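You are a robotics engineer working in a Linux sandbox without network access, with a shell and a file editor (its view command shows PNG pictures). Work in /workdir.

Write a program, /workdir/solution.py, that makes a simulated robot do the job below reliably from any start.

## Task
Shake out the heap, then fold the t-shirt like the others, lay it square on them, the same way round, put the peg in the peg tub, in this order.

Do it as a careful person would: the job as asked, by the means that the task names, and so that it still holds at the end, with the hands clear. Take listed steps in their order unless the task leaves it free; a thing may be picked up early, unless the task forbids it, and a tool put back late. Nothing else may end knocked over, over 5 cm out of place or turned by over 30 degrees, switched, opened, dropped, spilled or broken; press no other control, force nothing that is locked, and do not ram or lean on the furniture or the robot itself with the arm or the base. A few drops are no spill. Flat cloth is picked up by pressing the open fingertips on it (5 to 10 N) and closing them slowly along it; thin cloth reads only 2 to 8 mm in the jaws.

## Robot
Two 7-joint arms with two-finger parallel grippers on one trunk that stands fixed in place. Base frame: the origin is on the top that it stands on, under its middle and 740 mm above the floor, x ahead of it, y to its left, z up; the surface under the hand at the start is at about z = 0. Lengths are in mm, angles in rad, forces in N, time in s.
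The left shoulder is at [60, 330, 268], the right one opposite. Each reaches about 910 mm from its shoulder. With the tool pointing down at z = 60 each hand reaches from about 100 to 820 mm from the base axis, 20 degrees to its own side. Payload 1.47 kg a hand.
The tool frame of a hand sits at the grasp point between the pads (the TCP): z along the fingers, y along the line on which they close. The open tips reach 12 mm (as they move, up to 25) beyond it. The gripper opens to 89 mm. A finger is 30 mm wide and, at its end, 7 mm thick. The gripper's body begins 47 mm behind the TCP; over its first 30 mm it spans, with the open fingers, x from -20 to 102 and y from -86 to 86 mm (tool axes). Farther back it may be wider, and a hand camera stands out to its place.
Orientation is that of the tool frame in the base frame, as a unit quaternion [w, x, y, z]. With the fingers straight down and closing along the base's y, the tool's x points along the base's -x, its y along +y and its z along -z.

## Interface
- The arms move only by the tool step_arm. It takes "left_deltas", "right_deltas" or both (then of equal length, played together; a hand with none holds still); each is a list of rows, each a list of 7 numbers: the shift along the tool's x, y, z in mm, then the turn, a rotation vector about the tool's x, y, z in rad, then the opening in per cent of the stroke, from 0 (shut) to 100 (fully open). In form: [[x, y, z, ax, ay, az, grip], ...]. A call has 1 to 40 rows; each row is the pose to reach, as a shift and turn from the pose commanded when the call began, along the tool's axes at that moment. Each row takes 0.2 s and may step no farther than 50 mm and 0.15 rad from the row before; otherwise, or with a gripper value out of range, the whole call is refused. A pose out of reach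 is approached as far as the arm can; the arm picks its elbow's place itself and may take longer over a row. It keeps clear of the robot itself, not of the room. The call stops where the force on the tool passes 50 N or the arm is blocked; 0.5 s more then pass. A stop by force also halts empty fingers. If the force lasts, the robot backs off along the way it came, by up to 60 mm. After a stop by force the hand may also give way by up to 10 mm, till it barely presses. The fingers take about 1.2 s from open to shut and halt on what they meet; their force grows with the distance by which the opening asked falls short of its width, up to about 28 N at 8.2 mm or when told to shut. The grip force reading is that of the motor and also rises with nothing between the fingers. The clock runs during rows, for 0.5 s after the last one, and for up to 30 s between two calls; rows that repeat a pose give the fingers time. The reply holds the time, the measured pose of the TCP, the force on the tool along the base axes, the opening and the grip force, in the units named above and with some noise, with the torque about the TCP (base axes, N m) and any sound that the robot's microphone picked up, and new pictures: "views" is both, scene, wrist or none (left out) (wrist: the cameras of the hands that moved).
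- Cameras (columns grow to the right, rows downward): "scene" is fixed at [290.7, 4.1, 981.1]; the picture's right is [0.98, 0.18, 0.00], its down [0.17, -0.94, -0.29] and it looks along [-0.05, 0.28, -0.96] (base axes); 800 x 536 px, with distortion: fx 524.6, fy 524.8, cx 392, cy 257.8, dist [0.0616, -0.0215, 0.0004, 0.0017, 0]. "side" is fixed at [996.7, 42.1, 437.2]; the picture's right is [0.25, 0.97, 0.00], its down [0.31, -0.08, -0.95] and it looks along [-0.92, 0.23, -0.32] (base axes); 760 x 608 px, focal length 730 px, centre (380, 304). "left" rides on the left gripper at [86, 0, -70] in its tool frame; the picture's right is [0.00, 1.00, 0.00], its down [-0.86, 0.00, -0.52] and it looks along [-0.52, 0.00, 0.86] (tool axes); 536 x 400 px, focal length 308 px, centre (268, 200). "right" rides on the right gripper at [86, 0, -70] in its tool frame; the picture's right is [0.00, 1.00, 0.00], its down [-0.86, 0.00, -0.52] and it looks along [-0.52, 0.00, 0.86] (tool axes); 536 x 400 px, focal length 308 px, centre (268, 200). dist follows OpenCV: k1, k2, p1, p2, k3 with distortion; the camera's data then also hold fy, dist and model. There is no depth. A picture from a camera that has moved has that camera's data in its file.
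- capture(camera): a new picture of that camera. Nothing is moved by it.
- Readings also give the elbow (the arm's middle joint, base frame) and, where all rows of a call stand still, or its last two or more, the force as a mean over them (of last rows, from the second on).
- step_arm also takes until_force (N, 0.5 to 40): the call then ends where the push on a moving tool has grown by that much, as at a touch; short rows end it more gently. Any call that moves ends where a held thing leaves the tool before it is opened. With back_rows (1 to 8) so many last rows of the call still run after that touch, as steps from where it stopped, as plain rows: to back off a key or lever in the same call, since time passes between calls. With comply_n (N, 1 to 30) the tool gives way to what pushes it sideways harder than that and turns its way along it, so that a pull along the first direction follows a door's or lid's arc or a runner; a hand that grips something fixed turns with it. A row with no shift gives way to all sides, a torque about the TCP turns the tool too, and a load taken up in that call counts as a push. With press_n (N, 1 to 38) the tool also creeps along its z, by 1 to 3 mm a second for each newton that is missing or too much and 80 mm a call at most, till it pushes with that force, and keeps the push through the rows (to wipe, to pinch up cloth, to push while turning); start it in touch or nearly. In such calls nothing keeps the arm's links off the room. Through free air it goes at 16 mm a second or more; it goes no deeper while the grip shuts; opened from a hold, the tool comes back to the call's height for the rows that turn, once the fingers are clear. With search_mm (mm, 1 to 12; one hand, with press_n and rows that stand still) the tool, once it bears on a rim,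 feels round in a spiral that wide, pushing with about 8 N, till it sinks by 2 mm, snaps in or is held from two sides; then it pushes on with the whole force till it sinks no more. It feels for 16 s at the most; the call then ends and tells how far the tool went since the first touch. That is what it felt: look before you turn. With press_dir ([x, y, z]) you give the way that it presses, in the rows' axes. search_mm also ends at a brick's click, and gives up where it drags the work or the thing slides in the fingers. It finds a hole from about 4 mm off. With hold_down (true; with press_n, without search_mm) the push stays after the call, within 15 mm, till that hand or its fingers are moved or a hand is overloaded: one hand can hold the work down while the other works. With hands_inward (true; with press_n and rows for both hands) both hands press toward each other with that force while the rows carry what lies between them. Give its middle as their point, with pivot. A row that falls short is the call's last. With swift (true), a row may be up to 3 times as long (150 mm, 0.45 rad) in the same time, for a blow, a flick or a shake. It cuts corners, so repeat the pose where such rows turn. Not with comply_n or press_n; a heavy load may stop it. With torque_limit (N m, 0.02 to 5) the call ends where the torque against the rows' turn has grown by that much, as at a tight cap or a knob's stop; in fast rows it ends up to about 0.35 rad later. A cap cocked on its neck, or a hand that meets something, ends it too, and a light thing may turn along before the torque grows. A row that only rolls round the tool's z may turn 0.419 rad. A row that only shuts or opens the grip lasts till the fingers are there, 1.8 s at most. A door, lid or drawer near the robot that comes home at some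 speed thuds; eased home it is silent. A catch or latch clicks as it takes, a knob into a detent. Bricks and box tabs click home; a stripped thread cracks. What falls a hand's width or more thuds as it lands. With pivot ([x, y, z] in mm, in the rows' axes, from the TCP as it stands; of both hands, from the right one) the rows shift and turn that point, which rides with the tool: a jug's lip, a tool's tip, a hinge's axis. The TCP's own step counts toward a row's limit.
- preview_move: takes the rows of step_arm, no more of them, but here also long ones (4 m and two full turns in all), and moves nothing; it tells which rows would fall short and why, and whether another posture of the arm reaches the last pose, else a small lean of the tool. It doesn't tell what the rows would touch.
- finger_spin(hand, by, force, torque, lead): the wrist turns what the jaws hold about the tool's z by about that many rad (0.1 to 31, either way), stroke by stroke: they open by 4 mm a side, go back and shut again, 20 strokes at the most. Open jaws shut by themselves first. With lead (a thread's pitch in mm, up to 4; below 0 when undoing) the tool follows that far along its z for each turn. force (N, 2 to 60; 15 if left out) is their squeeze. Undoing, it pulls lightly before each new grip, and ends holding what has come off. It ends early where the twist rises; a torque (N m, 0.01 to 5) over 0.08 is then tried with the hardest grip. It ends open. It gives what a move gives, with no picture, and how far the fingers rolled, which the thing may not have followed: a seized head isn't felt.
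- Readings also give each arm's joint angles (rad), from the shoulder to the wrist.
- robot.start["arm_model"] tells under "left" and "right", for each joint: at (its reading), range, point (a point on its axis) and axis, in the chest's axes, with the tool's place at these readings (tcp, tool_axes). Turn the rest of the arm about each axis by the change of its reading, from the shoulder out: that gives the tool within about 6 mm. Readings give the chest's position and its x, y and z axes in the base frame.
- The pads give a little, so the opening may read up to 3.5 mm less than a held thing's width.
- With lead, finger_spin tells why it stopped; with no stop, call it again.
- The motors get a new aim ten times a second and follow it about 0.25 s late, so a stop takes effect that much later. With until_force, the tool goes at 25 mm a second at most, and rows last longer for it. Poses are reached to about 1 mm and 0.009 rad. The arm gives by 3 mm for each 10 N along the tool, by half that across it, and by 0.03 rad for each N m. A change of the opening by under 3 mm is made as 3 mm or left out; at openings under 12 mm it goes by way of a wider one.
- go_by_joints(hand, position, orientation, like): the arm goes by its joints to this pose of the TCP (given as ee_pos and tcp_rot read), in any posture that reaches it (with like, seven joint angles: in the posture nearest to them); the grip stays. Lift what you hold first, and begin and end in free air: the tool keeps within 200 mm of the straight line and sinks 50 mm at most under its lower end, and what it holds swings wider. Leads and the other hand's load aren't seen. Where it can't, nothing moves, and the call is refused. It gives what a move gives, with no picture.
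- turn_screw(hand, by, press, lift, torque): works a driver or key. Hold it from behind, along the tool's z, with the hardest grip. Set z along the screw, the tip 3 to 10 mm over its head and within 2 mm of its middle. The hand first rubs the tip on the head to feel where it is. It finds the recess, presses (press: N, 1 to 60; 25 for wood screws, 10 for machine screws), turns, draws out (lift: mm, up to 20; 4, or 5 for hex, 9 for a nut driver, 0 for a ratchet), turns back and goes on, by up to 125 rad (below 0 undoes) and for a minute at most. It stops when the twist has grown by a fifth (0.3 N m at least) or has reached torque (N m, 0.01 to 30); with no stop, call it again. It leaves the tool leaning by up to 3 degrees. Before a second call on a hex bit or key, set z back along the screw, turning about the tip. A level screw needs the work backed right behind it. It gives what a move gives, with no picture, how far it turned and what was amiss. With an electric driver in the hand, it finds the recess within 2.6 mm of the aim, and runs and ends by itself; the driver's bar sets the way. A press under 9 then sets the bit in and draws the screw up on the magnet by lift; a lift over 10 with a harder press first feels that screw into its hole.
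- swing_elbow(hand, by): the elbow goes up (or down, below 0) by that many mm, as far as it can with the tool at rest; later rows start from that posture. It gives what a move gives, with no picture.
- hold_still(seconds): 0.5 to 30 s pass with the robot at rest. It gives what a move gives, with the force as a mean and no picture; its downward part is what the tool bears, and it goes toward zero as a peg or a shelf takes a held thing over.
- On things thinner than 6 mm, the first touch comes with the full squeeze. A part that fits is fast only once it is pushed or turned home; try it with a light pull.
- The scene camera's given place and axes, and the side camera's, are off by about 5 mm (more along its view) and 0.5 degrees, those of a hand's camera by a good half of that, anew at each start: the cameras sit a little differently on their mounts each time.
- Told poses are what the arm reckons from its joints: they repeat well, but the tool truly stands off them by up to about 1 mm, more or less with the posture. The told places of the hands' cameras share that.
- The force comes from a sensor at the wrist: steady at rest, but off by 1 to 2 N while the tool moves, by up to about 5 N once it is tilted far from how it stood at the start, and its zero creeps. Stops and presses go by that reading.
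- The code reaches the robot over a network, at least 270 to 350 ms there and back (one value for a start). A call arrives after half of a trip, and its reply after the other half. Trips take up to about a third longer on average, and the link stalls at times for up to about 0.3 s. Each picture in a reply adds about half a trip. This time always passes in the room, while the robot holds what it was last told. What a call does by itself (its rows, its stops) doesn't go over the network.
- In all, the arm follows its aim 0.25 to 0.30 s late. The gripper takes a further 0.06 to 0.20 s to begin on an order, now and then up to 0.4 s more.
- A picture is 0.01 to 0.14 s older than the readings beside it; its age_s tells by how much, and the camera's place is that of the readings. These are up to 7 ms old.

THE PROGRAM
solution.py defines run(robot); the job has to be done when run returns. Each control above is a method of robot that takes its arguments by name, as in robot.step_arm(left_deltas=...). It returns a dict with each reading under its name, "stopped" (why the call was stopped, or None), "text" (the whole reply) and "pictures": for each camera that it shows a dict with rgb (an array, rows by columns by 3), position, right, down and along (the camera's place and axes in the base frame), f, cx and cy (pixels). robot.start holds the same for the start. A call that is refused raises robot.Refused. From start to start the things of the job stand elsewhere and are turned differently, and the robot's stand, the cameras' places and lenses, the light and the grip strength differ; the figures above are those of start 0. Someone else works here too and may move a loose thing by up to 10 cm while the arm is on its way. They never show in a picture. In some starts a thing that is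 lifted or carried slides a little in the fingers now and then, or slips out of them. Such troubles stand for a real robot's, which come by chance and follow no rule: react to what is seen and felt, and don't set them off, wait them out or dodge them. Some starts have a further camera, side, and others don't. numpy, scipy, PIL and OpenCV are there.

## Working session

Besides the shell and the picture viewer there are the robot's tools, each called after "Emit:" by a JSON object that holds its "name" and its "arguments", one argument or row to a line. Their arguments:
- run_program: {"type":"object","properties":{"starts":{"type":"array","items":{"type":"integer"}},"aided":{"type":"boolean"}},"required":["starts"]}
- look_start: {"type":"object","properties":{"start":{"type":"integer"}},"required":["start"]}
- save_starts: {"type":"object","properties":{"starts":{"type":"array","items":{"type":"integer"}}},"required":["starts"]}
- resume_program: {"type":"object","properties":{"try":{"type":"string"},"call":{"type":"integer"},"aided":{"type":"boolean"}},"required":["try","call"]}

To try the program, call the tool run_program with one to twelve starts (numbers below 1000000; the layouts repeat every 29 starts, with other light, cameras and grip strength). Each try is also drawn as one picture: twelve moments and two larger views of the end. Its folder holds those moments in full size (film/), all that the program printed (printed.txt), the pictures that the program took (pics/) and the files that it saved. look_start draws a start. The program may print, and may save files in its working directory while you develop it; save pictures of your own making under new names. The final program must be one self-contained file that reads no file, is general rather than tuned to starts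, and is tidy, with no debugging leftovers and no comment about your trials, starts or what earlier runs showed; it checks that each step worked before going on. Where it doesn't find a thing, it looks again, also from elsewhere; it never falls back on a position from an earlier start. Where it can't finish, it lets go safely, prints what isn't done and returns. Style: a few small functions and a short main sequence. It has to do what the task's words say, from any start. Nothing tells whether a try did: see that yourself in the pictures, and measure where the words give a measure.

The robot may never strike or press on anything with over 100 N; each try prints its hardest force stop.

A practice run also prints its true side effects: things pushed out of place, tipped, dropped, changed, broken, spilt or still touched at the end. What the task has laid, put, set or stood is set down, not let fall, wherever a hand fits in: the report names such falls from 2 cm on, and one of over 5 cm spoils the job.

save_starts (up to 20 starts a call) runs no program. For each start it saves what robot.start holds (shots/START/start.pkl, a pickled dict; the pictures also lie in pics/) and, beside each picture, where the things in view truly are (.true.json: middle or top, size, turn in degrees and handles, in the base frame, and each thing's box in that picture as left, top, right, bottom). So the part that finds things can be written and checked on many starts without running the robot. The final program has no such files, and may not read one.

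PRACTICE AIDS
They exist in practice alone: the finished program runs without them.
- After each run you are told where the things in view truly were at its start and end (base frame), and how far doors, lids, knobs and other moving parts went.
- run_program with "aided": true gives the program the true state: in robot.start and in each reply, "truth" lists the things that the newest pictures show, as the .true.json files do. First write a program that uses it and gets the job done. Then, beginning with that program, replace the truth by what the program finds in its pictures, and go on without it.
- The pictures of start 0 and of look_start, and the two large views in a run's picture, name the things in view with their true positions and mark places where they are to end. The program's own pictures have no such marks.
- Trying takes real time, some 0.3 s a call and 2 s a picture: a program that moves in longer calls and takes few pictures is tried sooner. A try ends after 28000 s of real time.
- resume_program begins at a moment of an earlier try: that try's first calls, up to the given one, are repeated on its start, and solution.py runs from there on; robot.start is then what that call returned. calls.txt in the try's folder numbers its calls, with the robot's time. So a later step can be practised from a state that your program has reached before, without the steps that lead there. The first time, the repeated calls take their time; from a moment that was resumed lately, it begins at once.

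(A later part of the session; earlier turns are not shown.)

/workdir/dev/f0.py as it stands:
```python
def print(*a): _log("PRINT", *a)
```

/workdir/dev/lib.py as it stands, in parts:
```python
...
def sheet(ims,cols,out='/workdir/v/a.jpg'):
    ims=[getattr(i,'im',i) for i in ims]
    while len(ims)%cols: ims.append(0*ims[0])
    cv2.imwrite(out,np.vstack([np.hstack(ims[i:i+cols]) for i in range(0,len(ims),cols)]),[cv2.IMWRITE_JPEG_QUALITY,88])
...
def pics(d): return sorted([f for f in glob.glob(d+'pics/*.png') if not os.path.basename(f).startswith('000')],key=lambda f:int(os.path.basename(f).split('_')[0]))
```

```bash
cd /workdir; for s in 98 103 127 132 100 101 102 104 105 106 107 108; do echo "== $s"; grep -n "PRINT\|leant\|REFUSED\|stopped" runs/041_start$s/log.txt | cut -c1-330 | head -12; done
```

```text
== 98
31:26 step 55.7 l[97, 151, 35] F[-0.1, -0.3, 1.7] w88.7 e[41, 402, 556] ["stopped in row 8 (left hand): the force on the tool changed by as much as was asked; the commanded pose now lies on the row's line, as far along as the tool got"] 
63:51 step 115.0 l[452, 190, 401] F[-0.4, -1.3, -0.1] w3.7 e[57, 322, 566] r[451, -158, 402] F[-0.2, 0.7, -0.5] w4.0 e[72, -331, 565] ["stopped in row 27 (left hand): the force on the tool changed by as much as was asked; the commanded pose now lies on the row's line, as far along as the tool got"] 
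88:69 step 163.8 l[422, 215, 454] F[-0.6, -1.1, -0.2] w4.0 e[38, 322, 565] r[386, -21, 453] F[0.2, 0.8, -0.6] w3.7 e[99, -294, 561] ["stopped in row 6 (right hand): the force on the tool changed by as much as was asked; the commanded pose now lies on the row's line, as far along as the tool got"] 
213:164 step 401.3 l[469, 118, 24] F[0.1, -0.7, 1.1] w88.7 e[180, 245, 527] ["stopped in row 4 (left hand): the force on the tool changed by as much as was asked; the commanded pose now lies on the row's line, as far along as the tool got"] 
249:REFUSED go_by_joints it found no way there; nothing moved
253:191 step 474.2 r[18, -201, 32] F[0.1, 0.0, 1.0] w48.7 e[23, -403, 554] ["stopped in row 6 (right hand): the force on the tool changed by as much as was asked; the commanded pose now lies on the row's line, as far along as the tool got"] 
256:194 step 482.3 r[178, -133, 44] F[0.2, 0.7, 6.4] w0.0 e[30, -356, 563] ['stops so far: 1, the hardest at 50 N', 'stopped in row 8 (right hand): the force on the tool passed its limit at 50 N (the readings are from after the stop); the commanded pose is now the measured one'] 
== 103
31:26 step 54.5 l[154, 155, 32] F[0.0, 0.0, 2.0] w88.8 e[-4, 374, 555] ["stopped in row 9 (left hand): the force on the tool changed by as much as was asked; the commanded pose now lies on the row's line, as far along as the tool got"] 
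88:69 step 159.4 l[431, 212, 454] F[-0.7, -0.8, 0.1] w2.2 e[46, 309, 565] r[392, -33, 454] F[0.4, 1.5, -0.1] w3.0 e[96, -296, 562] ["stopped in row 6 (right hand): the force on the tool changed by as much as was asked; the commanded pose now lies on the row's line, as far along as the tool got"] 
211:162 step 395.4 l[484, 81, 27] F[-0.1, -0.1, 1.2] w88.8 e[199, 244, 517] ["stopped in row 5 (left hand): the force on the tool changed by as much as was asked; the commanded pose now lies on the row's line, as far along as the tool got"] 
251:190 step 464.4 r[51, -207, 32] F[-0.6, 1.4, 1.0] w48.8 e[72, -384, 560] ["stopped in row 6 (right hand): the force on the tool changed by as much as was asked; the commanded pose now lies on the row's line, as far along as the tool got"] 
254:193 step 472.2 r[218, -163, 44] F[-0.2, 0.7, 0.2] w15.9 e[77, -365, 563] ["stopped in row 8 (right hand): the force on the tool changed by as much as was asked; the commanded pose now lies on the row's line, as far along as the tool got"] 
== 127
31:26 step 54.8 l[105, 150, 35] F[0.3, 0.4, 1.8] w88.8 e[37, 400, 556] ["stopped in row 8 (left hand): the force on the tool changed by as much as was asked; the commanded pose now lies on the row's line, as far along as the tool got"] 
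63:51 step 117.4 l[451, 182, 401] F[-0.5, -0.7, -0.3] w4.4 e[56, 322, 566] r[452, -166, 401] F[0.4, 1.5, 0.4] w4.4 e[69, -333, 566] ["stopped in row 26 (right hand): the force on the tool changed by as much as was asked; the commanded pose now lies on the row's line, as far along as the tool got"] 
91:72 step 167.7 l[431, 203, 454] F[-0.6, -0.9, 0.0] w4.8 e[57, 335, 566] r[394, -41, 454] F[0.5, 1.2, 0.3] w2.4 e[90, -298, 562] ["stopped in row 5 (left hand): the force on the tool changed by as much as was asked; the commanded pose now lies on the row's line, as far along as the tool got"] 
213:164 step 404.6 l[484, 131, 24] F[-0.9, -0.3, 1.5] w88.8 e[196, 267, 526] ["stopped in row 4 (left hand): the force on the tool changed by as much as was asked; the commanded pose now lies on the row's line, as far along as the tool got"] 
249:REFUSED go_by_joints it found no way there; nothing moved
253:191 step 472.8 r[21, -203, 33] F[0.3, 0.4, 2.0] w49.2 e[23, -406, 554] ["stopped in row 6 (right hand): the force on the tool changed by as much as was asked; the commanded pose now lies on the row's line, as far along as the tool got"] 
256:194 step 481.1 r[179, -130, 47] F[0.4, 1.0, 2.0] w0.0 e[30, -356, 563] ['stops so far: 1, the hardest at 50 N', 'stopped in row 8 (right hand): the force on the tool passed its limit at 50 N (the readings are from after the stop); the commanded pose is now the measured one'] 
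== 132
31:26 step 53.4 l[152, 158, 34] F[0.0, -0.2, 1.6] w88.9 e[-6, 377, 555] ["stopped in row 9 (left hand): the force on the tool changed by as much as was asked; the commanded pose now lies on the row's line, as far along as the tool got"] 
63:51 step 108.0 l[472, 258, 401] F[-0.1, -1.6, -0.3] w4.0 e[61, 329, 566] r[418, -93, 401] F[0.0, 1.8, 0.3] w4.4 e[74, -327, 565] ["stopped in row 27 (left hand): the force on the tool changed by as much as was asked; the commanded pose now lies on the row's line, as far along as the tool got"] 
91:72 step 159.2 l[430, 208, 454] F[-0.3, -0.8, 0.0] w2.0 e[48, 320, 565] r[394, -27, 453] F[-0.1, 1.4, 0.0] w2.4 e[102, -293, 560] ["stopped in row 6 (left hand): the force on the tool changed by as much as was asked; the commanded pose now lies on the row's line, as far along as the tool got"] 
211:162 step 390.9 l[475, 93, 25] F[0.2, -0.2, 1.4] w88.9 e[194, 251, 522] ["stopped in row 5 (left hand): the force on the tool changed by as much as was asked; the commanded pose now lies on the row's line, as far along as the tool got"] 
252:PRINT Trying again: the peg is no longer where it was
273:PRINT Trying again: the peg was not found
293:PRINT Trying again: the peg was not found
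313:PRINT Trying again: the peg was not found
333:PRINT Trying again: the peg was not found
353:PRINT Trying again: the peg was not found
355:PRINT Not done: putting the peg in its tub (the peg is not in its tub)
== 100
78:65 step 142.2 l[439, 230, 454] F[0.0, -1.7, -0.1] w2.9 e[49, 302, 564] r[439, -24, 453] F[-0.1, 1.7, -0.3] w2.4 e[140, -277, 550] ["stopped in row 6 (left hand): the force on the tool changed by as much as was asked; the commanded pose now lies on the row's line, as far along as the tool got"] 
== 101
50:44 step 81.8 l[410, 260, 402] F[-0.1, -1.2, -0.1] w4.0 e[-1, 312, 559] r[412, -100, 402] F[-0.5, 0.9, -0.3] w4.0 e[68, -337, 566] ["stopped in row 28 (right hand): the force on the tool changed by as much as was asked; the commanded pose now lies on the row's line, as far along as the tool got"] 
78:65 step 133.6 l[399, 182, 455] F[-0.7, -1.0, -0.2] w2.6 e[22, 302, 562] r[294, -37, 454] F[0.2, 0.8, -0.3] w2.6 e[27, -332, 564] ["stopped in row 5 (left hand): the force on the tool changed by as much as was asked; the commanded pose now lies on the row's line, as far along as the tool got"] 
176:138 step 323.9 l[265, 74, 23] F[0.0, 0.2, 1.5] w88.8 e[96, 288, 561] ["stopped in row 5 (left hand): the force on the tool changed by as much as was asked; the commanded pose now lies on the row's line, as far along as the tool got"] 
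271:216 step 469.4 l[175, 536, 32] F[0.0, 0.7, 0.0] w17.2 e[48, 282, 562] ["stopped in row 8 (left hand): the force on the tool changed by as much as was asked; the commanded pose now lies on the row's line, as far along as the tool got"] 
== 102
48:42 step 78.9 l[460, 307, 401] F[-0.4, -1.0, -0.2] w4.4 e[44, 315, 565] r[414, 4, 401] F[0.3, 1.3, -0.1] w4.1 e[112, -278, 557] ["stopped in row 21 (right hand): the force on the tool changed by as much as was asked; the commanded pose now lies on the row's line, as far along as the tool got"] 
87:75 step 149.6 l[458, 283, 398] F[-0.4, -0.7, -0.1] w4.1 e[44, 319, 565] r[417, 26, 399] F[-0.1, 0.7, -0.2] w4.4 e[125, -266, 552] ["stopped in row 7 (left hand): the force on the tool changed by as much as was asked; the commanded pose now lies on the row's line, as far along as the tool got"] 
123:105 step 213.4 l[464, 334, 402] F[-0.4, -0.9, -0.1] w4.1 e[49, 323, 565] r[410, -24, 400] F[0.1, 1.4, -0.2] w4.1 e[97, -298, 562] ["stopped in row 11 (right hand): the force on the tool changed by as much as was asked; the commanded pose now lies on the row's line, as far along as the tool got"] 
153:PRINT Trying again: no corners to take the shirt by
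176:PRINT Trying again: no corners to take the shirt by
191:156 step 304.9 l[525, 219, 20] F[-0.1, 0.0, 1.4] w88.8 e[214, 293, 520] ["stopped in row 9 (left hand): the force on the tool changed by as much as was asked; the commanded pose now lies on the row's line, as far along as the tool got"] 
223:181 step 356.2 l[464, 340, 402] F[-0.4, -0.8, -0.3] w4.8 e[49, 316, 565] r[409, -30, 402] F[0.1, 1.2, 0.0] w5.2 e[93, -302, 563] ["stopped in row 8 (right hand): the force on the tool changed by as much as was asked; the commanded pose now lies on the row's line, as far along as the tool got"] 
326:265 step 544.6 l[436, 336, 454] F[-0.5, -1.0, -0.3] w3.7 e[42, 298, 563] r[363, 100, 453] F[0.5, 0.8, 0.3] w2.2 e[115, -231, 543] ["stopped in row 5 (left hand): the force on the tool changed by as much as was asked; the commanded pose now lies on the row's line, as far along as the tool got"] 
== 104
50:44 step 87.8 l[372, 201, 399] F[0.0, -1.2, -0.2] w4.1 e[-24, 327, 554] r[370, -56, 400] F[0.0, 1.2, -0.4] w4.8 e[54, -328, 566] ["stopped in row 14 (right hand): the force on the tool changed by as much as was asked; the commanded pose now lies on the row's line, as far along as the tool got"] 
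91:79 step 162.8 l[372, 197, 400] F[0.0, -0.6, -0.7] w5.2 e[-14, 342, 556] r[371, -52, 398] F[-0.3, 0.8, -0.3] w4.3 e[64, -335, 566] ["stopped in row 8 (left hand): the force on the tool changed by as much as was asked; the commanded pose now lies on the row's line, as far along as the tool got"] 
129:111 step 235.0 l[372, 233, 400] F[0.0, -0.4, -0.5] w5.6 e[-34, 306, 550] r[371, -88, 400] F[0.1, 0.8, -0.1] w4.1 e[49, -353, 565] ["stopped in row 9 (right hand): the force on the tool changed by as much as was asked; the commanded pose now lies on the row's line, as far along as the tool got"] 
156:PRINT Trying again: no corners to take the shirt by
179:PRINT Trying again: no corners to take the shirt by
194:159 step 321.2 l[464, 88, 32] F[0.8, 0.7, 1.7] w88.8 e[186, 254, 527] ["stopped in row 9 (left hand): the force on the tool changed by as much as was asked; the commanded pose now lies on the row's line, as far along as the tool got"] 
231:189 step 379.2 l[371, 250, 401] F[0.8, -0.9, -0.2] w6.4 e[-39, 273, 543] r[371, -106, 402] F[0.0, 1.1, -0.3] w4.8 e[22, -332, 563] ["stopped in row 9 (right hand): the force on the tool changed by as much as was asked; the commanded pose now lies on the row's line, as far along as the tool got"] 
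261:PRINT Trying again: no corners to take the shirt by
284:PRINT Trying again: no corners to take the shirt by
299:240 step 470.3 l[459, 114, 25] F[1.3, 0.5, 1.1] w88.8 e[179, 255, 530] ["stopped in row 10 (left hand): the force on the tool changed by as much as was asked; the commanded pose now lies on the row's line, as far along as the tool got"] 
336:270 step 528.2 l[372, 250, 402] F[0.6, -0.7, -0.2] w6.0 e[-37, 275, 544] r[371, -108, 401] F[0.1, 1.1, -0.4] w5.2 e[21, -331, 563] ["stopped in row 9 (left hand): the force on the tool changed by as much as was asked; the commanded pose now lies on the row's line, as far along as the tool got"] 
375:303 step 597.5 l[373, 187, 399] F[0.6, 0.0, -0.3] w4.3 e[6, 375, 557] r[372, -44, 399] F[0.0, 0.7, -0.3] w4.1 e[75, -335, 565] ["stopped in row 6 (right hand): the force on the tool changed by as much as was asked; the commanded pose now lies on the row's line, as far along as the tool got"] 
== 105
78:65 step 141.9 l[442, 160, 453] F[-0.6, -1.3, -0.4] w4.0 e[75, 311, 565] r[363, -88, 455] F[0.4, 1.2, -0.3] w3.6 e[39, -320, 565] ["stopped in row 6 (left hand): the force on the tool changed by as much as was asked; the commanded pose now lies on the row's line, as far along as the tool got"] 
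179:141 step 336.9 l[350, 34, 22] F[-0.2, -0.4, 1.9] w88.8 e[142, 247, 542] ["stopped in row 4 (left hand): the force on the tool changed by as much as was asked; the commanded pose now lies on the row's line, as far along as the tool got"] 
213:PRINT Starting over: the shirt on the pile is not neat
264:201 step 481.7 l[402, 114, 398] F[-0.2, -1.2, -0.7] w6.3 e[48, 344, 565] r[403, -67, 398] F[0.5, 1.1, -0.2] w2.6 e[67, -323, 566] ["stopped in row 9 (right hand): the force on the tool changed by as much as was asked; the commanded pose now lies on the row's line, as far along as the tool got"] 
302:233 step 548.3 l[404, 201, 401] F[0.0, -1.2, -0.3] w5.6 e[4, 316, 560] r[403, -153, 401] F[0.1, 1.2, -0.5] w4.3 e[46, -368, 563] ["stopped in row 18 (right hand): the force on the tool changed by as much as was asked; the commanded pose now lies on the row's line, as far along as the tool got"] 
403:315 step 734.1 l[399, 177, 453] F[0.0, -1.4, -0.5] w3.3 e[26, 311, 563] r[399, -83, 453] F[0.4, 1.3, 0.0] w2.3 e[68, -305, 565] ["stopped in row 6 (left hand): the force on the tool changed by as much as was asked; the commanded pose now lies on the row's line, as far along as the tool got"] 
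== 106
76:63 step 139.2 l[380, 153, 455] F[0.2, -1.4, 0.1] w3.2 e[9, 288, 558] r[380, -104, 454] F[0.1, 1.5, -0.3] w2.4 e[46, -320, 565] ["stopped in row 6 (left hand): the force on the tool changed by as much as was asked; the commanded pose now lies on the row's line, as far along as the tool got"] 
157:REFUSED go_by_joints it found no way there; nothing moved
177:138 step 322.4 l[315, 3, 24] F[0.3, 0.0, 1.9] w88.8 e[135, 241, 542] ["stopped in row 5 (left hand): the force on the tool changed by as much as was asked; the commanded pose now lies on the row's line, as far along as the tool got"] 
231:178 step 411.3 l[245, 358, 32] F[0.1, 0.3, 1.7] w17.6 e[-4, 305, 558] ["stopped in row 8 (left hand): the force on the tool changed by as much as was asked; the commanded pose now lies on the row's line, as far along as the tool got"] 
== 107
78:65 step 141.8 l[307, 164, 454] F[1.0, -1.5, 0.0] w2.7 e[-41, 317, 548] r[381, -75, 454] F[-0.1, 1.6, 0.0] w3.5 e[64, -315, 565] ["stopped in row 6 (left hand): the force on the tool changed by as much as was asked; the commanded pose now lies on the row's line, as far along as the tool got"] 
== 108
50:44 step 91.8 l[363, 202, 401] F[0.4, -0.7, 0.1] w4.8 e[-29, 331, 552] r[362, -89, 400] F[0.0, 1.1, -0.3] w4.8 e[33, -342, 564] ["stopped in row 19 (right hand): the force on the tool changed by as much as was asked; the commanded pose now lies on the row's line, as far along as the tool got"] 
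91:79 step 166.6 l[362, 182, 398] F[0.5, -0.7, -0.1] w3.9 e[-20, 343, 555] r[364, -68, 398] F[0.8, 0.8, -0.4] w4.8 e[47, -336, 565] ["stopped in row 7 (right hand): the force on the tool changed by as much as was asked; the commanded pose now lies on the row's line, as far along as the tool got"] 
119:100 step 223.2 l[313, 189, 455] F[0.6, -0.5, 0.3] w3.9 e[-17, 361, 554] r[350, -82, 454] F[0.1, 1.0, -0.3] w2.7 e[57, -355, 565] ["stopped in row 9 (right hand): the force on the tool changed by as much as was asked; the commanded pose now lies on the row's line, as far along as the tool got"] 
144:117 step 262.0 l[296, 76, 15] F[0.4, 0.5, 2.2] w88.8 e[118, 278, 555] ["stopped in row 10 (left hand): the force on the tool changed by as much as was asked; the commanded pose now lies on the row's line, as far along as the tool got"] 
165:130 step 295.9 l[324, 196, 455] F[0.5, -0.5, 0.1] w2.4 e[-36, 318, 550] r[324, -34, 453] F[0.0, 1.1, -0.2] w2.4 e[68, -338, 565] ["stopped in row 5 (right hand): the force on the tool changed by as much as was asked; the commanded pose now lies on the row's line, as far along as the tool got"] 
190:148 step 344.8 l[313, 175, 454] F[0.7, -0.6, 0.4] w3.3 e[-19, 368, 552] r[350, -65, 454] F[0.2, 1.5, -0.5] w3.6 e[63, -343, 565] ["stopped in row 7 (left hand): the force on the tool changed by as much as was asked; the commanded pose now lies on the row's line, as far along as the tool got"] 
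268:REFUSED go_by_joints it found no way there; nothing moved
330:251 step 606.4 l[234, 394, 36] F[0.3, 1.7, 0.3] w17.1 e[-33, 366, 549] ["stopped in row 8 (left hand): the force on the tool changed by as much as was asked; the commanded pose now lies on the row's line, as far along as the tool got"] 
```

```bash
cd /workdir && cat dev/fin.py; cat dev/lib.py; H=150 python3 dev/fin.py 041
```

```text
# fin.py RUN [starts]: per cycle: flat, strip, packet, on pile
exec(open('/workdir/dev/lib.py').read())
PX=int(os.environ.get('H',190)); rows=[]
def fr(l): x,y,a=map(float,re.search(r'F\((.*?)\)',l).group(1).split(',')); return Frame((x,y),np.radians(a))
dirs=[f'/workdir/runs/{sys.argv[1]}_start{s}/' for s in sys.argv[2:]] or sorted(glob.glob(f'/workdir/runs/{sys.argv[1]}_start*/'),key=lambda d:int(d.split('start')[1][:-1]))
for d in dirs:
    r=d.split('start')[1][:-1]; lines=open(d+'log.txt').read().split('\n')
    caps=[l for l in lines if ' capture ' in l]
    fs=pics(d)[-len(caps):]
    wood={c:wood_colour(L([f for f in fs if c in f][0])) for c in ('left','right')}
    k=-1; C=[]; par=''; pend=False
    for l in lines:
        if l.startswith('PARAMS'): par=re.sub(r"[{}' A-Z_:]",'',l[7:])
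        if l.startswith('>> shake_out'): M={'par':par,'lays':'','un':[],'end':'ok','col':''}; C.append(M)
        if ' capture ' in l: k+=1
        if not C: continue
        if l.startswith('>> spread'): M['lays']+='H' if '[18' in l else 'T'
        if l.startswith('>> bring_clear'): M['lays']+='c'
        if l.startswith('!! spread'): M['lays']+='!'
        if l.startswith('<< shake_out'): M[0]=(k,fr(l).moved((170,0)),6,200)
        if l.startswith('<< fold_sides'): M[1]=(k,fr(l).moved((170,0)),8,200)
        if l.startswith('<< fold_in_half'): M[2]=(k,fr(l).turned(np.pi),22,130)
        if l.startswith('<< stack'): pend=True; pile=fr(l)
        if l.startswith('== folded_shirt') and pend: M[3]=(k,pile.turned(np.pi),55,130); pend=False; M['col']=l.split(',')[-1][:-1]
        if l.startswith('== untidiness'): M['un'].append('/'.join(f'{float(v):.0f}' for i,v in enumerate(l[15:-1].split(','))))
        if l.startswith(('!! fold_onto_pile','!! shake_out')): M['end']=l[13:80]
    for n,M in enumerate(C):
        ims=[]; T=f"{r:>4}.{n} {M['lays']:8} {M['par']}"
        for j in range(4):
            if j not in M: ims.append(np.zeros((PX,PX,3),np.uint8)); continue
            k,F,z,half=M[j]; p=L(fs[k]); s=Sight(p,wood['left' if 'left' in fs[k] else 'right']); m=largest(s.mask('shirt',z)); S=2*half/PX
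            q=F.local(GRID[m])
            if j==1: T+=f" w{np.diff(edges(F,m,np.array([12,100,170,240,290])-170))[:,0].round().astype(int)}"
            if j>1 and len(q): T+=f" |u{q[:,0].min():.0f}..{q[:,0].max():.0f} v{q[:,1].min():.0f}..{q[:,1].max():.0f}"
            if j and os.environ.get('U'): T+=' ['+'/'.join(f'{x:.0f}' for x in untidiness(largest(s.mask('shirt',50)) if j==3 else m,F,np.array([STRIP,FOLDED-5,FOLDED][j-1])))+']'
            G=F.world(half-S*np.moveaxis(np.mgrid[:PX,:PX],0,-1)); im=rgbmap(p,z,G).copy()
            a,b=(89,81.5) if z>8 else (170,81)
            if j: cv2.rectangle(im,(int((half-b)/S),int((half-a)/S)),(int((half+b)/S),int((half+a)/S)),(255,0,0),1)
            cv2.putText(im,f'{r}.{n}',(3,14),0,.5,(0,0,255)); ims.append(im)
        print(T,*M['un'],M['col'],M['end'])
        if 0 in M: rows+=ims
sheet(rows,8)
import pickle,glob,json,sys,re,os
for f in ('motion','vision','job'): exec(open(f'/workdir/src/{f}.py').read())
def P(f): return pickle.load(open(f,'rb'))
def L(f):
    c=json.load(open(f[:-4]+'.json')); c={k:(np.array(v) if isinstance(v,list) else v) for k,v in c.items() if v is not None}; c['rgb']=cv2.imread(f)[:,:,::-1]; return c
def rgbmap(p,z=2,G=None):
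    s=Sight(p,0); s.colours=p['rgb'][:,:,::-1].astype(np.float32); return np.nan_to_num(s.at(GRID if G is None else G,z)).astype(np.uint8)
class Canvas:
    def __init__(s,p,c,half,res=.8,z=2):
        s.c,s.half,s.res=np.array(c,float),half,res; n=int(2*half/res)
        G=s.c+half-res*np.moveaxis(np.mgrid[:n,:n],0,-1); s.im=rgbmap(p,z,G).copy()
    def px(s,xy): return np.round((s.c+s.half-np.asarray(xy))/s.res).astype(np.int32)[...,::-1]
    def line(s,pts,col=(255,0,0),closed=True): cv2.polylines(s.im,[np.ascontiguousarray(s.px(pts))],closed,col,1)
    def dot(s,xy,col=(0,0,255),t='',r=3): q=tuple(int(v) for v in s.px(xy)); cv2.circle(s.im,q,r,col,-1); cv2.putText(s.im,t,(q[0]+4,q[1]),0,.42,col,1)
    def text(s,t,row=0): cv2.putText(s.im,t,(3,14+15*row),0,.45,(0,0,255),1)
def sheet(ims,cols,out='/workdir/v/a.jpg'):
    ims=[getattr(i,'im',i) for i in ims]
    while len(ims)%cols: ims.append(0*ims[0])
    cv2.imwrite(out,np.vstack([np.hstack(ims[i:i+cols]) for i in range(0,len(ims),cols)]),[cv2.IMWRITE_JPEG_QUALITY,88])
def truth0(s):
    T={}
    for cam in ('scene','side','left','right'):
        for t in [v for v in json.load(open(f'/workdir/shots/{s%29}/pics/000_{cam}.true.json')).values() if isinstance(v,list)][0]:
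            if 'centre' in t: T[t['name']]=t
    return T
def pics(d): return sorted([f for f in glob.glob(d+'pics/*.png') if not os.path.basename(f).startswith('000')],key=lambda f:int(os.path.basename(f).split('_')[0]))
  98.0 cTH       w[141 146 156 150 135] |u-83..83 v-78..78 |u-85..101 v-83..80 14/10/4 4/2/7 12/12/4 0.92 ok
 100.0 TH        w[151 155 154 148 140] |u-85..87 v-83..83 |u-80..100 v-83..90 17/14/4 10/6/8 13/12/8 0.99 ok
 101.0 TH        w[128 144 151 151 137] |u-83..86 v-77..76 |u-89..78 v-80..78 13/7/4 3/2/4 6/8/4 0.99 ok
 102.0 TTTcTTTH  w[135 155 161 148 131] |u-81..83 v-83..83 |u-85..90 v-82..80 13/8/5 10/5/6 3/4/8 0.99 ok
 103.0 cTH       w[143 157 161 152 140] |u-82..83 v-83..83 |u-87..103 v-95..79 16/13/7 10/6/8 17/16/3 0.51 ok
 104.0 TTTcTcTTHHTH  w[129 145 154 154 136] |u-85..86 v-77..78 |u-91..73 v-77..86 15/9/3 1/1/4 9/13/3 0.99 ok
 105.0 TH        w[137 163 170 171 156] |u-86..85 v-89..88 26/15/4 20/10/7 24/17/3  pile the shirt on the pile is not neat
 105.1 cTTTTH    w[142 155 167 155 139] |u-83..87 v-83..82 |u-88..90 v-83..87 19/11/8 8/5/10 12/7/11 1.00 ok
 106.0 TH        w[128 147 162 162 143] |u-80..82 v-84..85 |u-85..92 v-74..91 18/12/7 13/7/8 7/12/7 1.00 ok
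 107.0 TH        w[148 160 156 148 136] |u-83..89 v-85..82 |u-83..91 v-82..81 22/16/6 11/7/10 5/5/5 0.96 ok
 108.0 TTHcHH    w[130 149 154 147 133] |u-82..84 v-78..78 |u-90..90 v-80..79 14/9/4 5/3/5 5/3/6 0.99 ok
 127.0 cTH       w[139 153 156 147 131] |u-83..84 v-79..80 |u-81..100 v-79..78 17/14/5 3/2/6 8/12/4 1.00 ok
 132.0 cTH       w[134 146 152 149 137] |u-83..86 v-83..79 |u-85..104 v-95..82 12/8/4 6/5/14 19/16/7 0.98 ok
```

View /workdir/v/a.jpg

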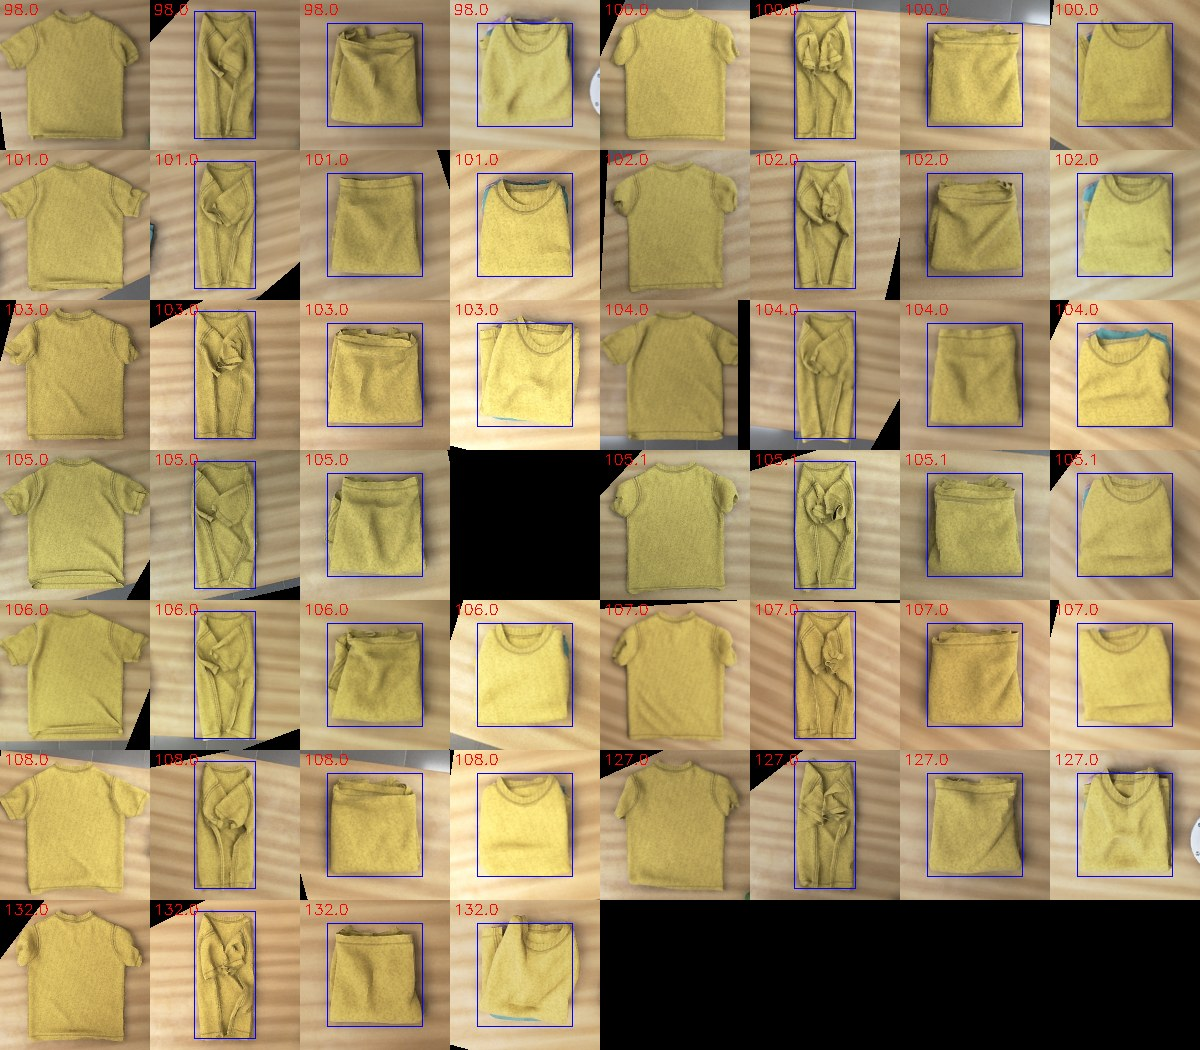

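```bash
cd /workdir
awk '/>> put_peg/{f=1} f' runs/041_start101/log.txt | cut -c1-250; grep -v "^==" runs/041_start101/log.txt | grep -n "F\[" | awk '{print}' | python3 -c "
import sys,re
for l in sys.stdin:
    F=re.findall(r'F\[(.*?)\]',l)
    m=max(abs(float(v)) for f in F for v in f.split(',')[:2])
    if m>3: print(l[:220].rstrip())
"; cat runs/041_start101/printed.txt
```

```text
>> put_peg (,)
163 go_b 384.7 l[410, 380, 316] F[-0.2, 0.4, -0.1] w88.8 e[-12, 319, 557] r[410, -380, 315] F[0.0, -0.4, 0.3] w88.8 e[-13, -319, 556]  
164 step 386.2 r[410, -380, 315] F[-0.4, -0.1, 0.2] w88.8 e[-14, -318, 556]  
165 go_b 388.3 l[317, 474, 266] F[-0.3, 0.3, 0.5] w88.8 e[-3, 292, 556] r[410, -380, 315] F[-0.5, -0.2, 0.1] w88.8 e[-14, -318, 556]  
166 step 389.8 l[318, 474, 266] F[-0.2, 0.4, 0.3] w88.8 e[-3, 292, 556]  
167 capture {'camera': 'left'}
== rectangle (F(262,501,-16),[107.3, 107.7])
168 go_b 392.2 l[472, 396, 266] F[-0.1, 0.6, 0.0] w88.8 e[126, 335, 558] r[410, -380, 315] F[-0.4, -0.1, 0.0] w88.8 e[-14, -318, 556]  
169 step 393.6 l[472, 397, 266] F[-0.2, 0.7, -0.3] w88.8 e[124, 335, 559]  
170 capture {'camera': 'left'}
>> carry_peg (,,F(415,417,49),F(262,501,-16))
171 go_b 396.0 l[415, 417, 187] F[-0.2, 0.4, 0.0] w88.8 e[33, 291, 562] r[410, -380, 315] F[-0.4, 0.0, 0.1] w88.8 e[-14, -318, 556]  
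172 step 397.5 l[415, 417, 187] F[-0.3, 0.3, 0.1] w48.8 e[33, 291, 562]  
173 step 399.5 l[415, 416, 62] F[-0.4, 0.4, 0.1] w48.8 e[105, 338, 562]  
174 capture {'camera': 'left'}
175 step 402.4 l[415, 418, 27] F[-0.4, 0.9, 0.0] w48.8 e[134, 359, 555]  
176 step 404.6 l[415, 417, 27] F[-0.4, 0.7, 0.1] w17.2 e[134, 359, 555]  
177 step 407.3 l[262, 501, 89] F[0.8, 0.6, 0.0] w17.2 e[7, 258, 552]  
178 step 410.4 l[261, 500, 31] F[0.2, 1.0, 1.0] w17.2 e[58, 313, 565]  
179 step 413.7 l[263, 503, 160] F[0.2, 0.8, -0.1] w34.0 e[-5, 243, 545]  
<< carry_peg None
180 go_b 415.2 l[317, 479, 266] F[-0.1, 0.7, -0.4] w34.0 e[-4, 296, 557] r[410, -380, 315] F[-0.5, -0.1, 0.1] w88.8 e[-14, -318, 556]  
181 step 416.7 l[317, 479, 266] F[-0.2, 0.9, -0.3] w88.4 e[-4, 296, 557]  
182 capture {'camera': 'left'}
183 go_b 418.5 l[288, 490, 256] F[0.3, 1.0, 0.1] w88.4 e[13, 300, 560] r[410, -380, 315] F[-0.2, 0.0, -0.1] w88.8 e[-14, -318, 556]  
184 step 419.9 l[288, 490, 256] F[-0.3, 0.5, 0.3] w88.4 e[13, 300, 560]  
185 capture {'camera': 'left'}
== rectangle (F(175,536,-14),[109.7, 107.7])
186 go_b 422.4 l[470, 394, 266] F[-0.1, 1.0, 0.0] w88.4 e[123, 335, 559] r[410, -380, 315] F[-0.3, -0.1, 0.1] w88.8 e[-14, -318, 556]  
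187 step 423.8 l[469, 394, 266] F[-0.3, 0.7, 0.0] w88.4 e[123, 335, 559]  
188 capture {'camera': 'left'}
189 go_b 426.4 l[400, 91, 426] F[0.0, 0.7, -0.4] w88.4 e[105, 291, 560] r[410, -380, 315] F[-0.4, 0.0, 0.0] w88.8 e[-14, -318, 556]  
190 step 427.9 l[401, 92, 426] F[-0.3, 0.8, 0.2] w88.4 e[107, 290, 559]  
191 capture {'camera': 'left'}
192 go_b 430.9 l[401, 371, 426] F[0.0, 0.6, 0.0] w88.4 e[-8, 337, 558] r[410, -380, 315] F[-0.5, -0.1, 0.1] w88.8 e[-14, -318, 556]  
193 step 433.1 l[400, 372, 425] F[-0.2, 0.5, 0.1] w88.4 e[-9, 337, 557]  
194 capture {'camera': 'left'}
195 go_b 435.0 l[410, 380, 315] F[0.1, 0.3, -0.1] w88.4 e[-11, 318, 557] r[410, -380, 315] F[-0.4, -0.1, 0.0] w88.8 e[-14, -318, 556]  
196 step 436.5 l[410, 380, 315] F[0.2, 0.7, 0.0] w88.4 e[-12, 318, 557]  
197 go_b 438.6 l[410, 380, 315] F[0.0, 0.5, -0.3] w88.4 e[-12, 318, 557] r[400, -91, 426] F[-0.3, -0.1, 0.0] w88.8 e[104, -289, 560]  
198 step 440.2 r[400, -91, 426] F[-0.4, 0.1, -0.1] w88.8 e[104, -289, 560]  
199 capture {'camera': 'right'}
200 go_b 442.5 l[410, 380, 315] F[0.2, 0.6, -0.1] w88.4 e[-12, 318, 557] r[399, -372, 426] F[0.0, 0.1, -0.1] w88.8 e[-11, -337, 557]  
201 step 443.9 r[401, -370, 427] F[-0.1, 0.1, -0.3] w88.8 e[-6, -337, 558]  
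202 capture {'camera': 'right'}
203 capture {'camera': 'scene'}
204 go_b 447.9 l[410, 380, 315] F[0.2, 0.8, 0.1] w88.4 e[-12, 318, 557] r[410, -380, 315] F[-0.2, 0.0, -0.3] w88.8 e[-12, -318, 557]  
205 step 449.3 r[410, -380, 315] F[-0.4, -0.1, -0.2] w88.8 e[-13, -318, 556]  
206 go_b 451.5 l[316, 479, 266] F[-0.2, 0.3, -0.2] w88.4 e[-4, 295, 557] r[410, -380, 315] F[-0.3, -0.2, -0.1] w88.8 e[-12, -318, 557]  
207 step 452.9 l[317, 478, 266] F[0.2, 0.9, 0.0] w88.4 e[-4, 295, 557]  
208 capture {'camera': 'left'}
>> carry_peg (,,F(262,500,74),F(175,536,-14))
209 go_b 455.2 l[265, 503, 187] F[-0.1, 0.6, 0.1] w88.4 e[17, 224, 543] r[410, -380, 315] F[-0.4, -0.2, -0.1] w88.8 e[-13, -318, 556]  
210 step 456.7 l[265, 502, 186] F[0.0, 0.8, -0.1] w48.5 e[15, 222, 542]  
211 step 458.7 l[261, 500, 62] F[0.1, 1.0, 0.3] w48.5 e[41, 265, 558]  
212 capture {'camera': 'left'}
213 step 461.6 l[262, 500, 27] F[-0.2, 0.8, 0.0] w48.5 e[69, 307, 565]  
214 step 463.6 l[262, 500, 27] F[0.0, 0.9, 0.4] w17.2 e[69, 307, 565]  
215 step 465.9 l[176, 537, 89] F[-0.1, 0.4, 0.1] w17.2 e[27, 231, 547]  
216 step 469.4 l[175, 536, 32] F[0.0, 0.7, 0.0] w17.2 e[48, 282, 562] ["stopped in row 8 (left hand): the force on the tool changed by as much as was asked; the commanded pose now lies on the row's line, as far along as the tool got"] 
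217 step 472.7 l[177, 540, 161] F[-0.1, 0.3, -0.4] w34.0 e[27, 229, 546]  
<< carry_peg None
218 go_b 474.6 l[278, 487, 256] F[-0.1, 0.5, 0.2] w34.0 e[3, 295, 558] r[410, -380, 315] F[-0.3, -0.3, -0.1] w88.8 e[-12, -318, 557]  
219 step 476.6 l[278, 489, 256] F[0.2, 0.5, 0.1] w88.8 e[4, 295, 558]  
220 capture {'camera': 'left'}
== rectangle (F(175,536,-14),[109.1, 107.6])
<< put_peg None
221 go_b 479.4 l[410, 380, 315] F[0.1, 0.8, 0.0] w88.8 e[-13, 319, 556] r[410, -380, 315] F[-0.3, -0.2, -0.1] w88.8 e[-12, -318, 557]  
222 step 480.9 l[409, 379, 315] F[-0.2, 0.9, 0.1] w88.8 e[-14, 318, 556]  
223 capture {'camera': 'side'}
181:156 step 370.4 l[411, -219, 75] F[-4.3, 1.2, 8.6] w8.9 e[273, 153, 377] r[372, -316, 67] F[-2.4, 2.4, 7.0] w8.2 e[195, -336, 533]
```

```bash
cd /workdir && awk '/>> put_peg/{f=1} f' runs/041_start98/log.txt | cut -c1-200; awk '/>> put_peg/{f=1} f' runs/041_start103/log.txt | cut -c1-200
```

```text
>> put_peg (,)
180 go_b 449.5 l[410, 380, 315] F[0.5, -0.7, -0.7] w88.7 e[-11, 319, 557] r[410, -380, 315] F[-0.2, 0.4, 0.1] w88.3 e[-11, -319, 557]  
181 step 451.1 l[410, 380, 315] F[-0.1, -0.5, -0.6] w88.7 e[-14, 318, 556]  
182 go_b 453.7 l[410, 380, 315] F[-0.1, -0.6, -0.4] w88.7 e[-14, 318, 556] r[182, -82, 266] F[0.7, 0.2, 0.2] w88.3 e[-4, -381, 554]  
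183 step 455.3 r[183, -82, 267] F[0.7, 0.4, 0.3] w88.3 e[-2, -380, 555]  
184 capture {'camera': 'right'}
== rectangle (F(179,-140,29),[106.6, 106.9])
185 go_b 463.5 l[410, 380, 315] F[-0.1, -0.5, -0.6] w88.7 e[-14, 318, 556] r[177, -152, 251] F[1.0, -0.1, -0.1] w88.3 e[43, -376, 562]  
186 step 465.0 r[177, -152, 251] F[1.0, 0.1, -0.1] w88.3 e[43, -376, 562]  
187 capture {'camera': 'right'}
>> carry_peg (,,F(22,-212,-45),F(179,-140,29))
REFUSED go_by_joints it found no way there; nothing moved
188 step 469.0 r[21, -194, 182] F[0.5, 0.2, 0.1] w48.4 e[17, -418, 549] ["right hand out of reach, approached as far as the arm can: row 10 (row 10: the arm would meet the robot's body; short by 4.0 m
189 step 471.1 r[19, -202, 60] F[0.0, 0.3, 0.5] w48.4 e[21, -426, 547]  
190 capture {'camera': 'right'}
191 step 474.2 r[18, -201, 32] F[0.1, 0.0, 1.0] w48.7 e[23, -403, 554] ["stopped in row 6 (right hand): the force on the tool changed by as much as was asked; the commanded pose now lies on the row's 
192 step 476.6 r[18, -202, 32] F[0.4, 0.3, 2.1] w17.7 e[23, -406, 554]  
193 step 479.1 r[176, -128, 85] F[0.0, 0.3, 0.5] w17.7 e[45, -321, 565]  
194 step 482.3 r[178, -133, 44] F[0.2, 0.7, 6.4] w0.0 e[30, -356, 563] ['stops so far: 1, the hardest at 50 N', 'stopped in row 8 (right hand): the force on the tool passed its limit at 50 N (the read
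195 step 486.3 r[175, -121, 170] F[0.1, 0.5, 0.5] w34.1 e[-2, -417, 546] ['stops so far: 1, the hardest at 50 N'] 
<< carry_peg None
196 go_b 488.1 l[410, 380, 315] F[-0.3, -0.9, -0.5] w88.7 e[-14, 318, 556] r[234, -118, 265] F[0.8, 0.2, -0.1] w34.1 e[35, -409, 554] ['stops so far: 1, the hardest at 50 N'] 
197 step 489.6 r[233, -117, 267] F[1.3, 0.2, 0.0] w88.7 e[35, -409, 554] ['stops so far: 1, the hardest at 50 N'] 
198 capture {'camera': 'right'}
== rectangle (F(180,-140,28),[106.6, 107.2])
<< put_peg None
199 go_b 496.1 l[410, 380, 315] F[-0.3, -0.8, -0.4] w88.7 e[-14, 318, 556] r[410, -380, 316] F[0.3, 0.0, -0.1] w88.7 e[-12, -317, 557] ['stops so far: 1, the hardest at 50 N'] 
200 step 497.6 r[409, -380, 315] F[0.4, 0.0, 0.1] w88.7 e[-13, -316, 556] ['stops so far: 1, the hardest at 50 N'] 
201 capture {'camera': 'side'}
>> put_peg (,)
178 go_b 439.4 l[410, 379, 316] F[-0.3, -0.1, 0.4] w88.8 e[-11, 320, 557] r[410, -380, 315] F[0.1, 0.5, -0.1] w88.8 e[-13, -319, 556]  
179 step 440.8 l[410, 381, 315] F[-0.2, 0.0, -0.2] w88.8 e[-12, 320, 557]  
180 go_b 443.1 l[410, 381, 315] F[-0.2, 0.0, 0.1] w88.8 e[-12, 320, 557] r[227, -104, 266] F[-0.5, 0.9, 0.2] w88.8 e[-12, -374, 554]  
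181 step 444.6 r[228, -106, 267] F[-0.3, 1.2, 0.1] w88.8 e[-12, -375, 553]  
182 capture {'camera': 'right'}
== rectangle (F(219,-171,40),[107.3, 107.6])
183 go_b 452.2 l[410, 381, 315] F[-0.2, 0.0, 0.1] w88.8 e[-12, 320, 557] r[218, -222, 250] F[-1.1, 0.5, 1.5] w88.8 e[15, -402, 553]  
184 step 453.7 r[218, -222, 252] F[-1.1, 0.6, 1.5] w88.8 e[15, -402, 553]  
185 capture {'camera': 'right'}
>> carry_peg (,,F(52,-219,-154),F(219,-171,40))
186 go_b 457.9 l[410, 381, 315] F[-0.1, -0.2, 0.1] w88.8 e[-12, 320, 557] r[50, -201, 180] F[-1.1, 1.7, 0.9] w88.8 e[75, -401, 557]  
187 step 459.4 r[51, -202, 181] F[-1.0, 1.4, 0.7] w48.8 e[75, -402, 556]  
188 step 461.5 r[50, -207, 58] F[-0.8, 1.3, 0.3] w48.8 e[72, -402, 557]  
189 capture {'camera': 'right'}
190 step 464.4 r[51, -207, 32] F[-0.6, 1.4, 1.0] w48.8 e[72, -384, 560] ["stopped in row 6 (right hand): the force on the tool changed by as much as was asked; the commanded pose now lies on the row's
191 step 466.7 r[51, -207, 32] F[-0.5, 1.0, 0.3] w15.9 e[72, -384, 561]  
192 step 469.3 r[218, -156, 84] F[-1.0, 1.3, 0.3] w15.9 e[79, -314, 565]  
193 step 472.2 r[218, -163, 44] F[-0.2, 0.7, 0.2] w15.9 e[77, -365, 563] ["stopped in row 8 (right hand): the force on the tool changed by as much as was asked; the commanded pose now lies on the row'
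194 step 475.4 r[216, -148, 173] F[-0.5, 1.1, 0.0] w34.0 e[57, -451, 540]  
<< carry_peg None
195 go_b 478.2 l[410, 381, 315] F[0.0, -0.1, 0.2] w88.8 e[-12, 320, 557] r[278, -171, 266] F[-0.5, 0.1, 0.5] w34.0 e[8, -407, 551]  
196 step 480.3 r[278, -171, 266] F[-0.4, 0.3, 0.7] w88.4 e[6, -408, 550]  
197 capture {'camera': 'right'}
== rectangle (F(222,-169,40),[107.3, 107.8])
<< put_peg None
198 go_b 486.4 l[410, 381, 315] F[-0.2, 0.0, 0.1] w88.8 e[-12, 320, 557] r[410, -380, 315] F[-0.4, 0.5, -0.3] w88.4 e[-12, -318, 557]  
199 step 487.8 r[411, -380, 315] F[-0.4, 0.5, -0.1] w88.4 e[-14, -318, 556]  
200 capture {'camera': 'side'}
```

View /workdir/runs/041_start101/film.png

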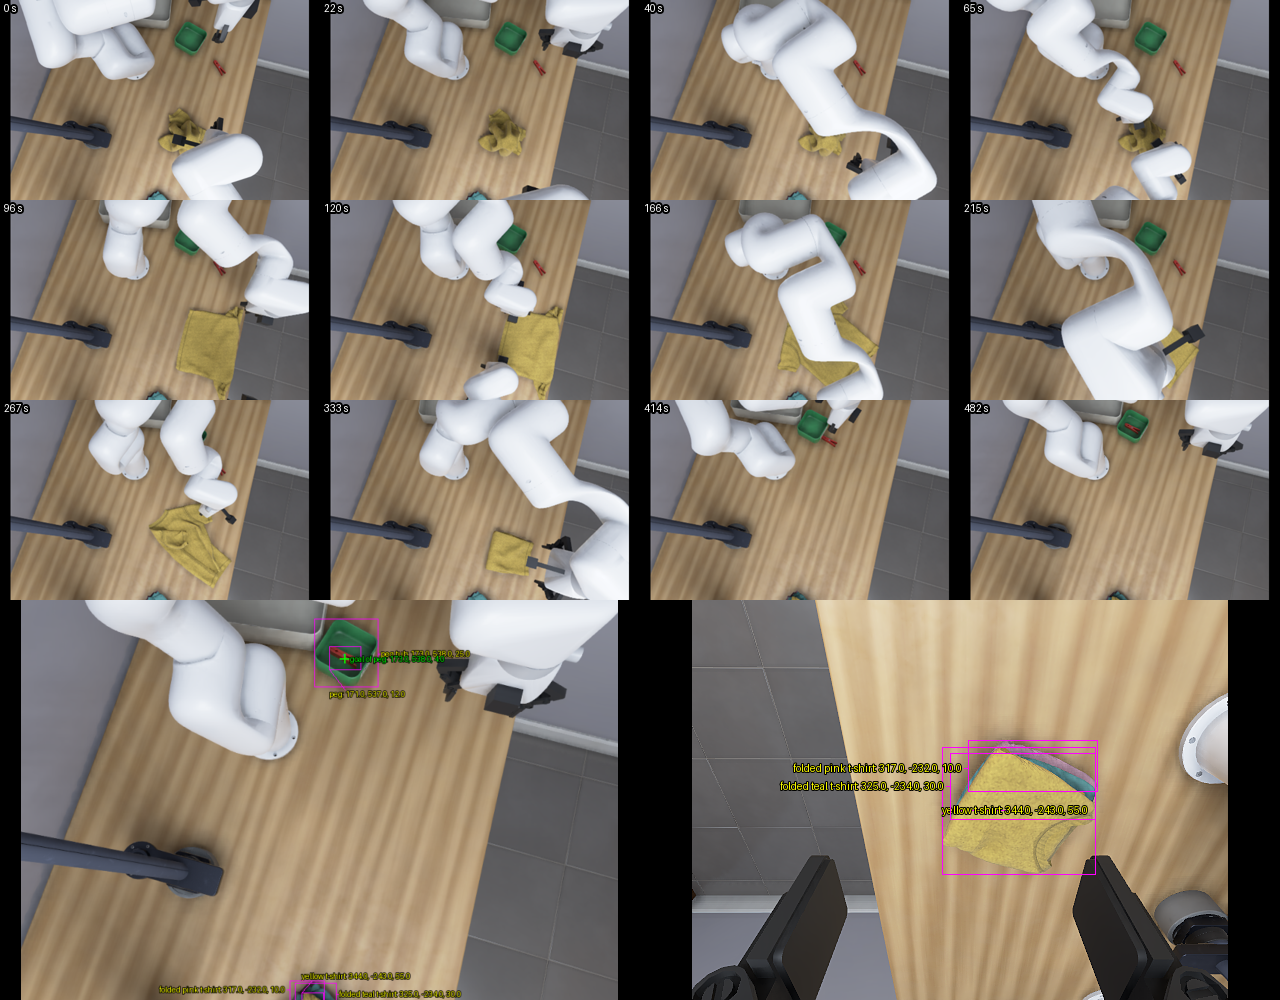

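```bash
cd /workdir && ls runs/041_start101/pics | tail -40 | grep png; ls runs/041_start101/film; cat > dev/t8.py <<'EOF'
exec(open('/workdir/dev/lib.py').read())
d='/workdir/runs/041_start101/'
fs=pics(d); lines=[l for l in open(d+'log.txt') if ' capture ' in l]; fs=fs[-len(lines):]
sel=[f for f,l in zip(fs,lines) if int(l.split()[0]) in (167,170,174,182,208,212)]
sheet([cv2.resize(cv2.imread(f),(402,300)) for f in sel],3)
EOF
python3 dev/t8.py
```

```text
154_left.png
169_left.png
179_left.png
184_right.png
200_right.png
205_left.png
209_left.png
213_left.png
222_left.png
225_left.png
228_left.png
231_left.png
234_left.png
240_right.png
243_right.png
244_scene.png
249_left.png
253_left.png
262_left.png
265_side.png
00_0s.png
01_22s.png
02_40s.png
03_65s.png
04_96s.png
05_120s.png
06_166s.png
07_215s.png
08_267s.png
09_333s.png
10_414s.png
11_482s.png
```

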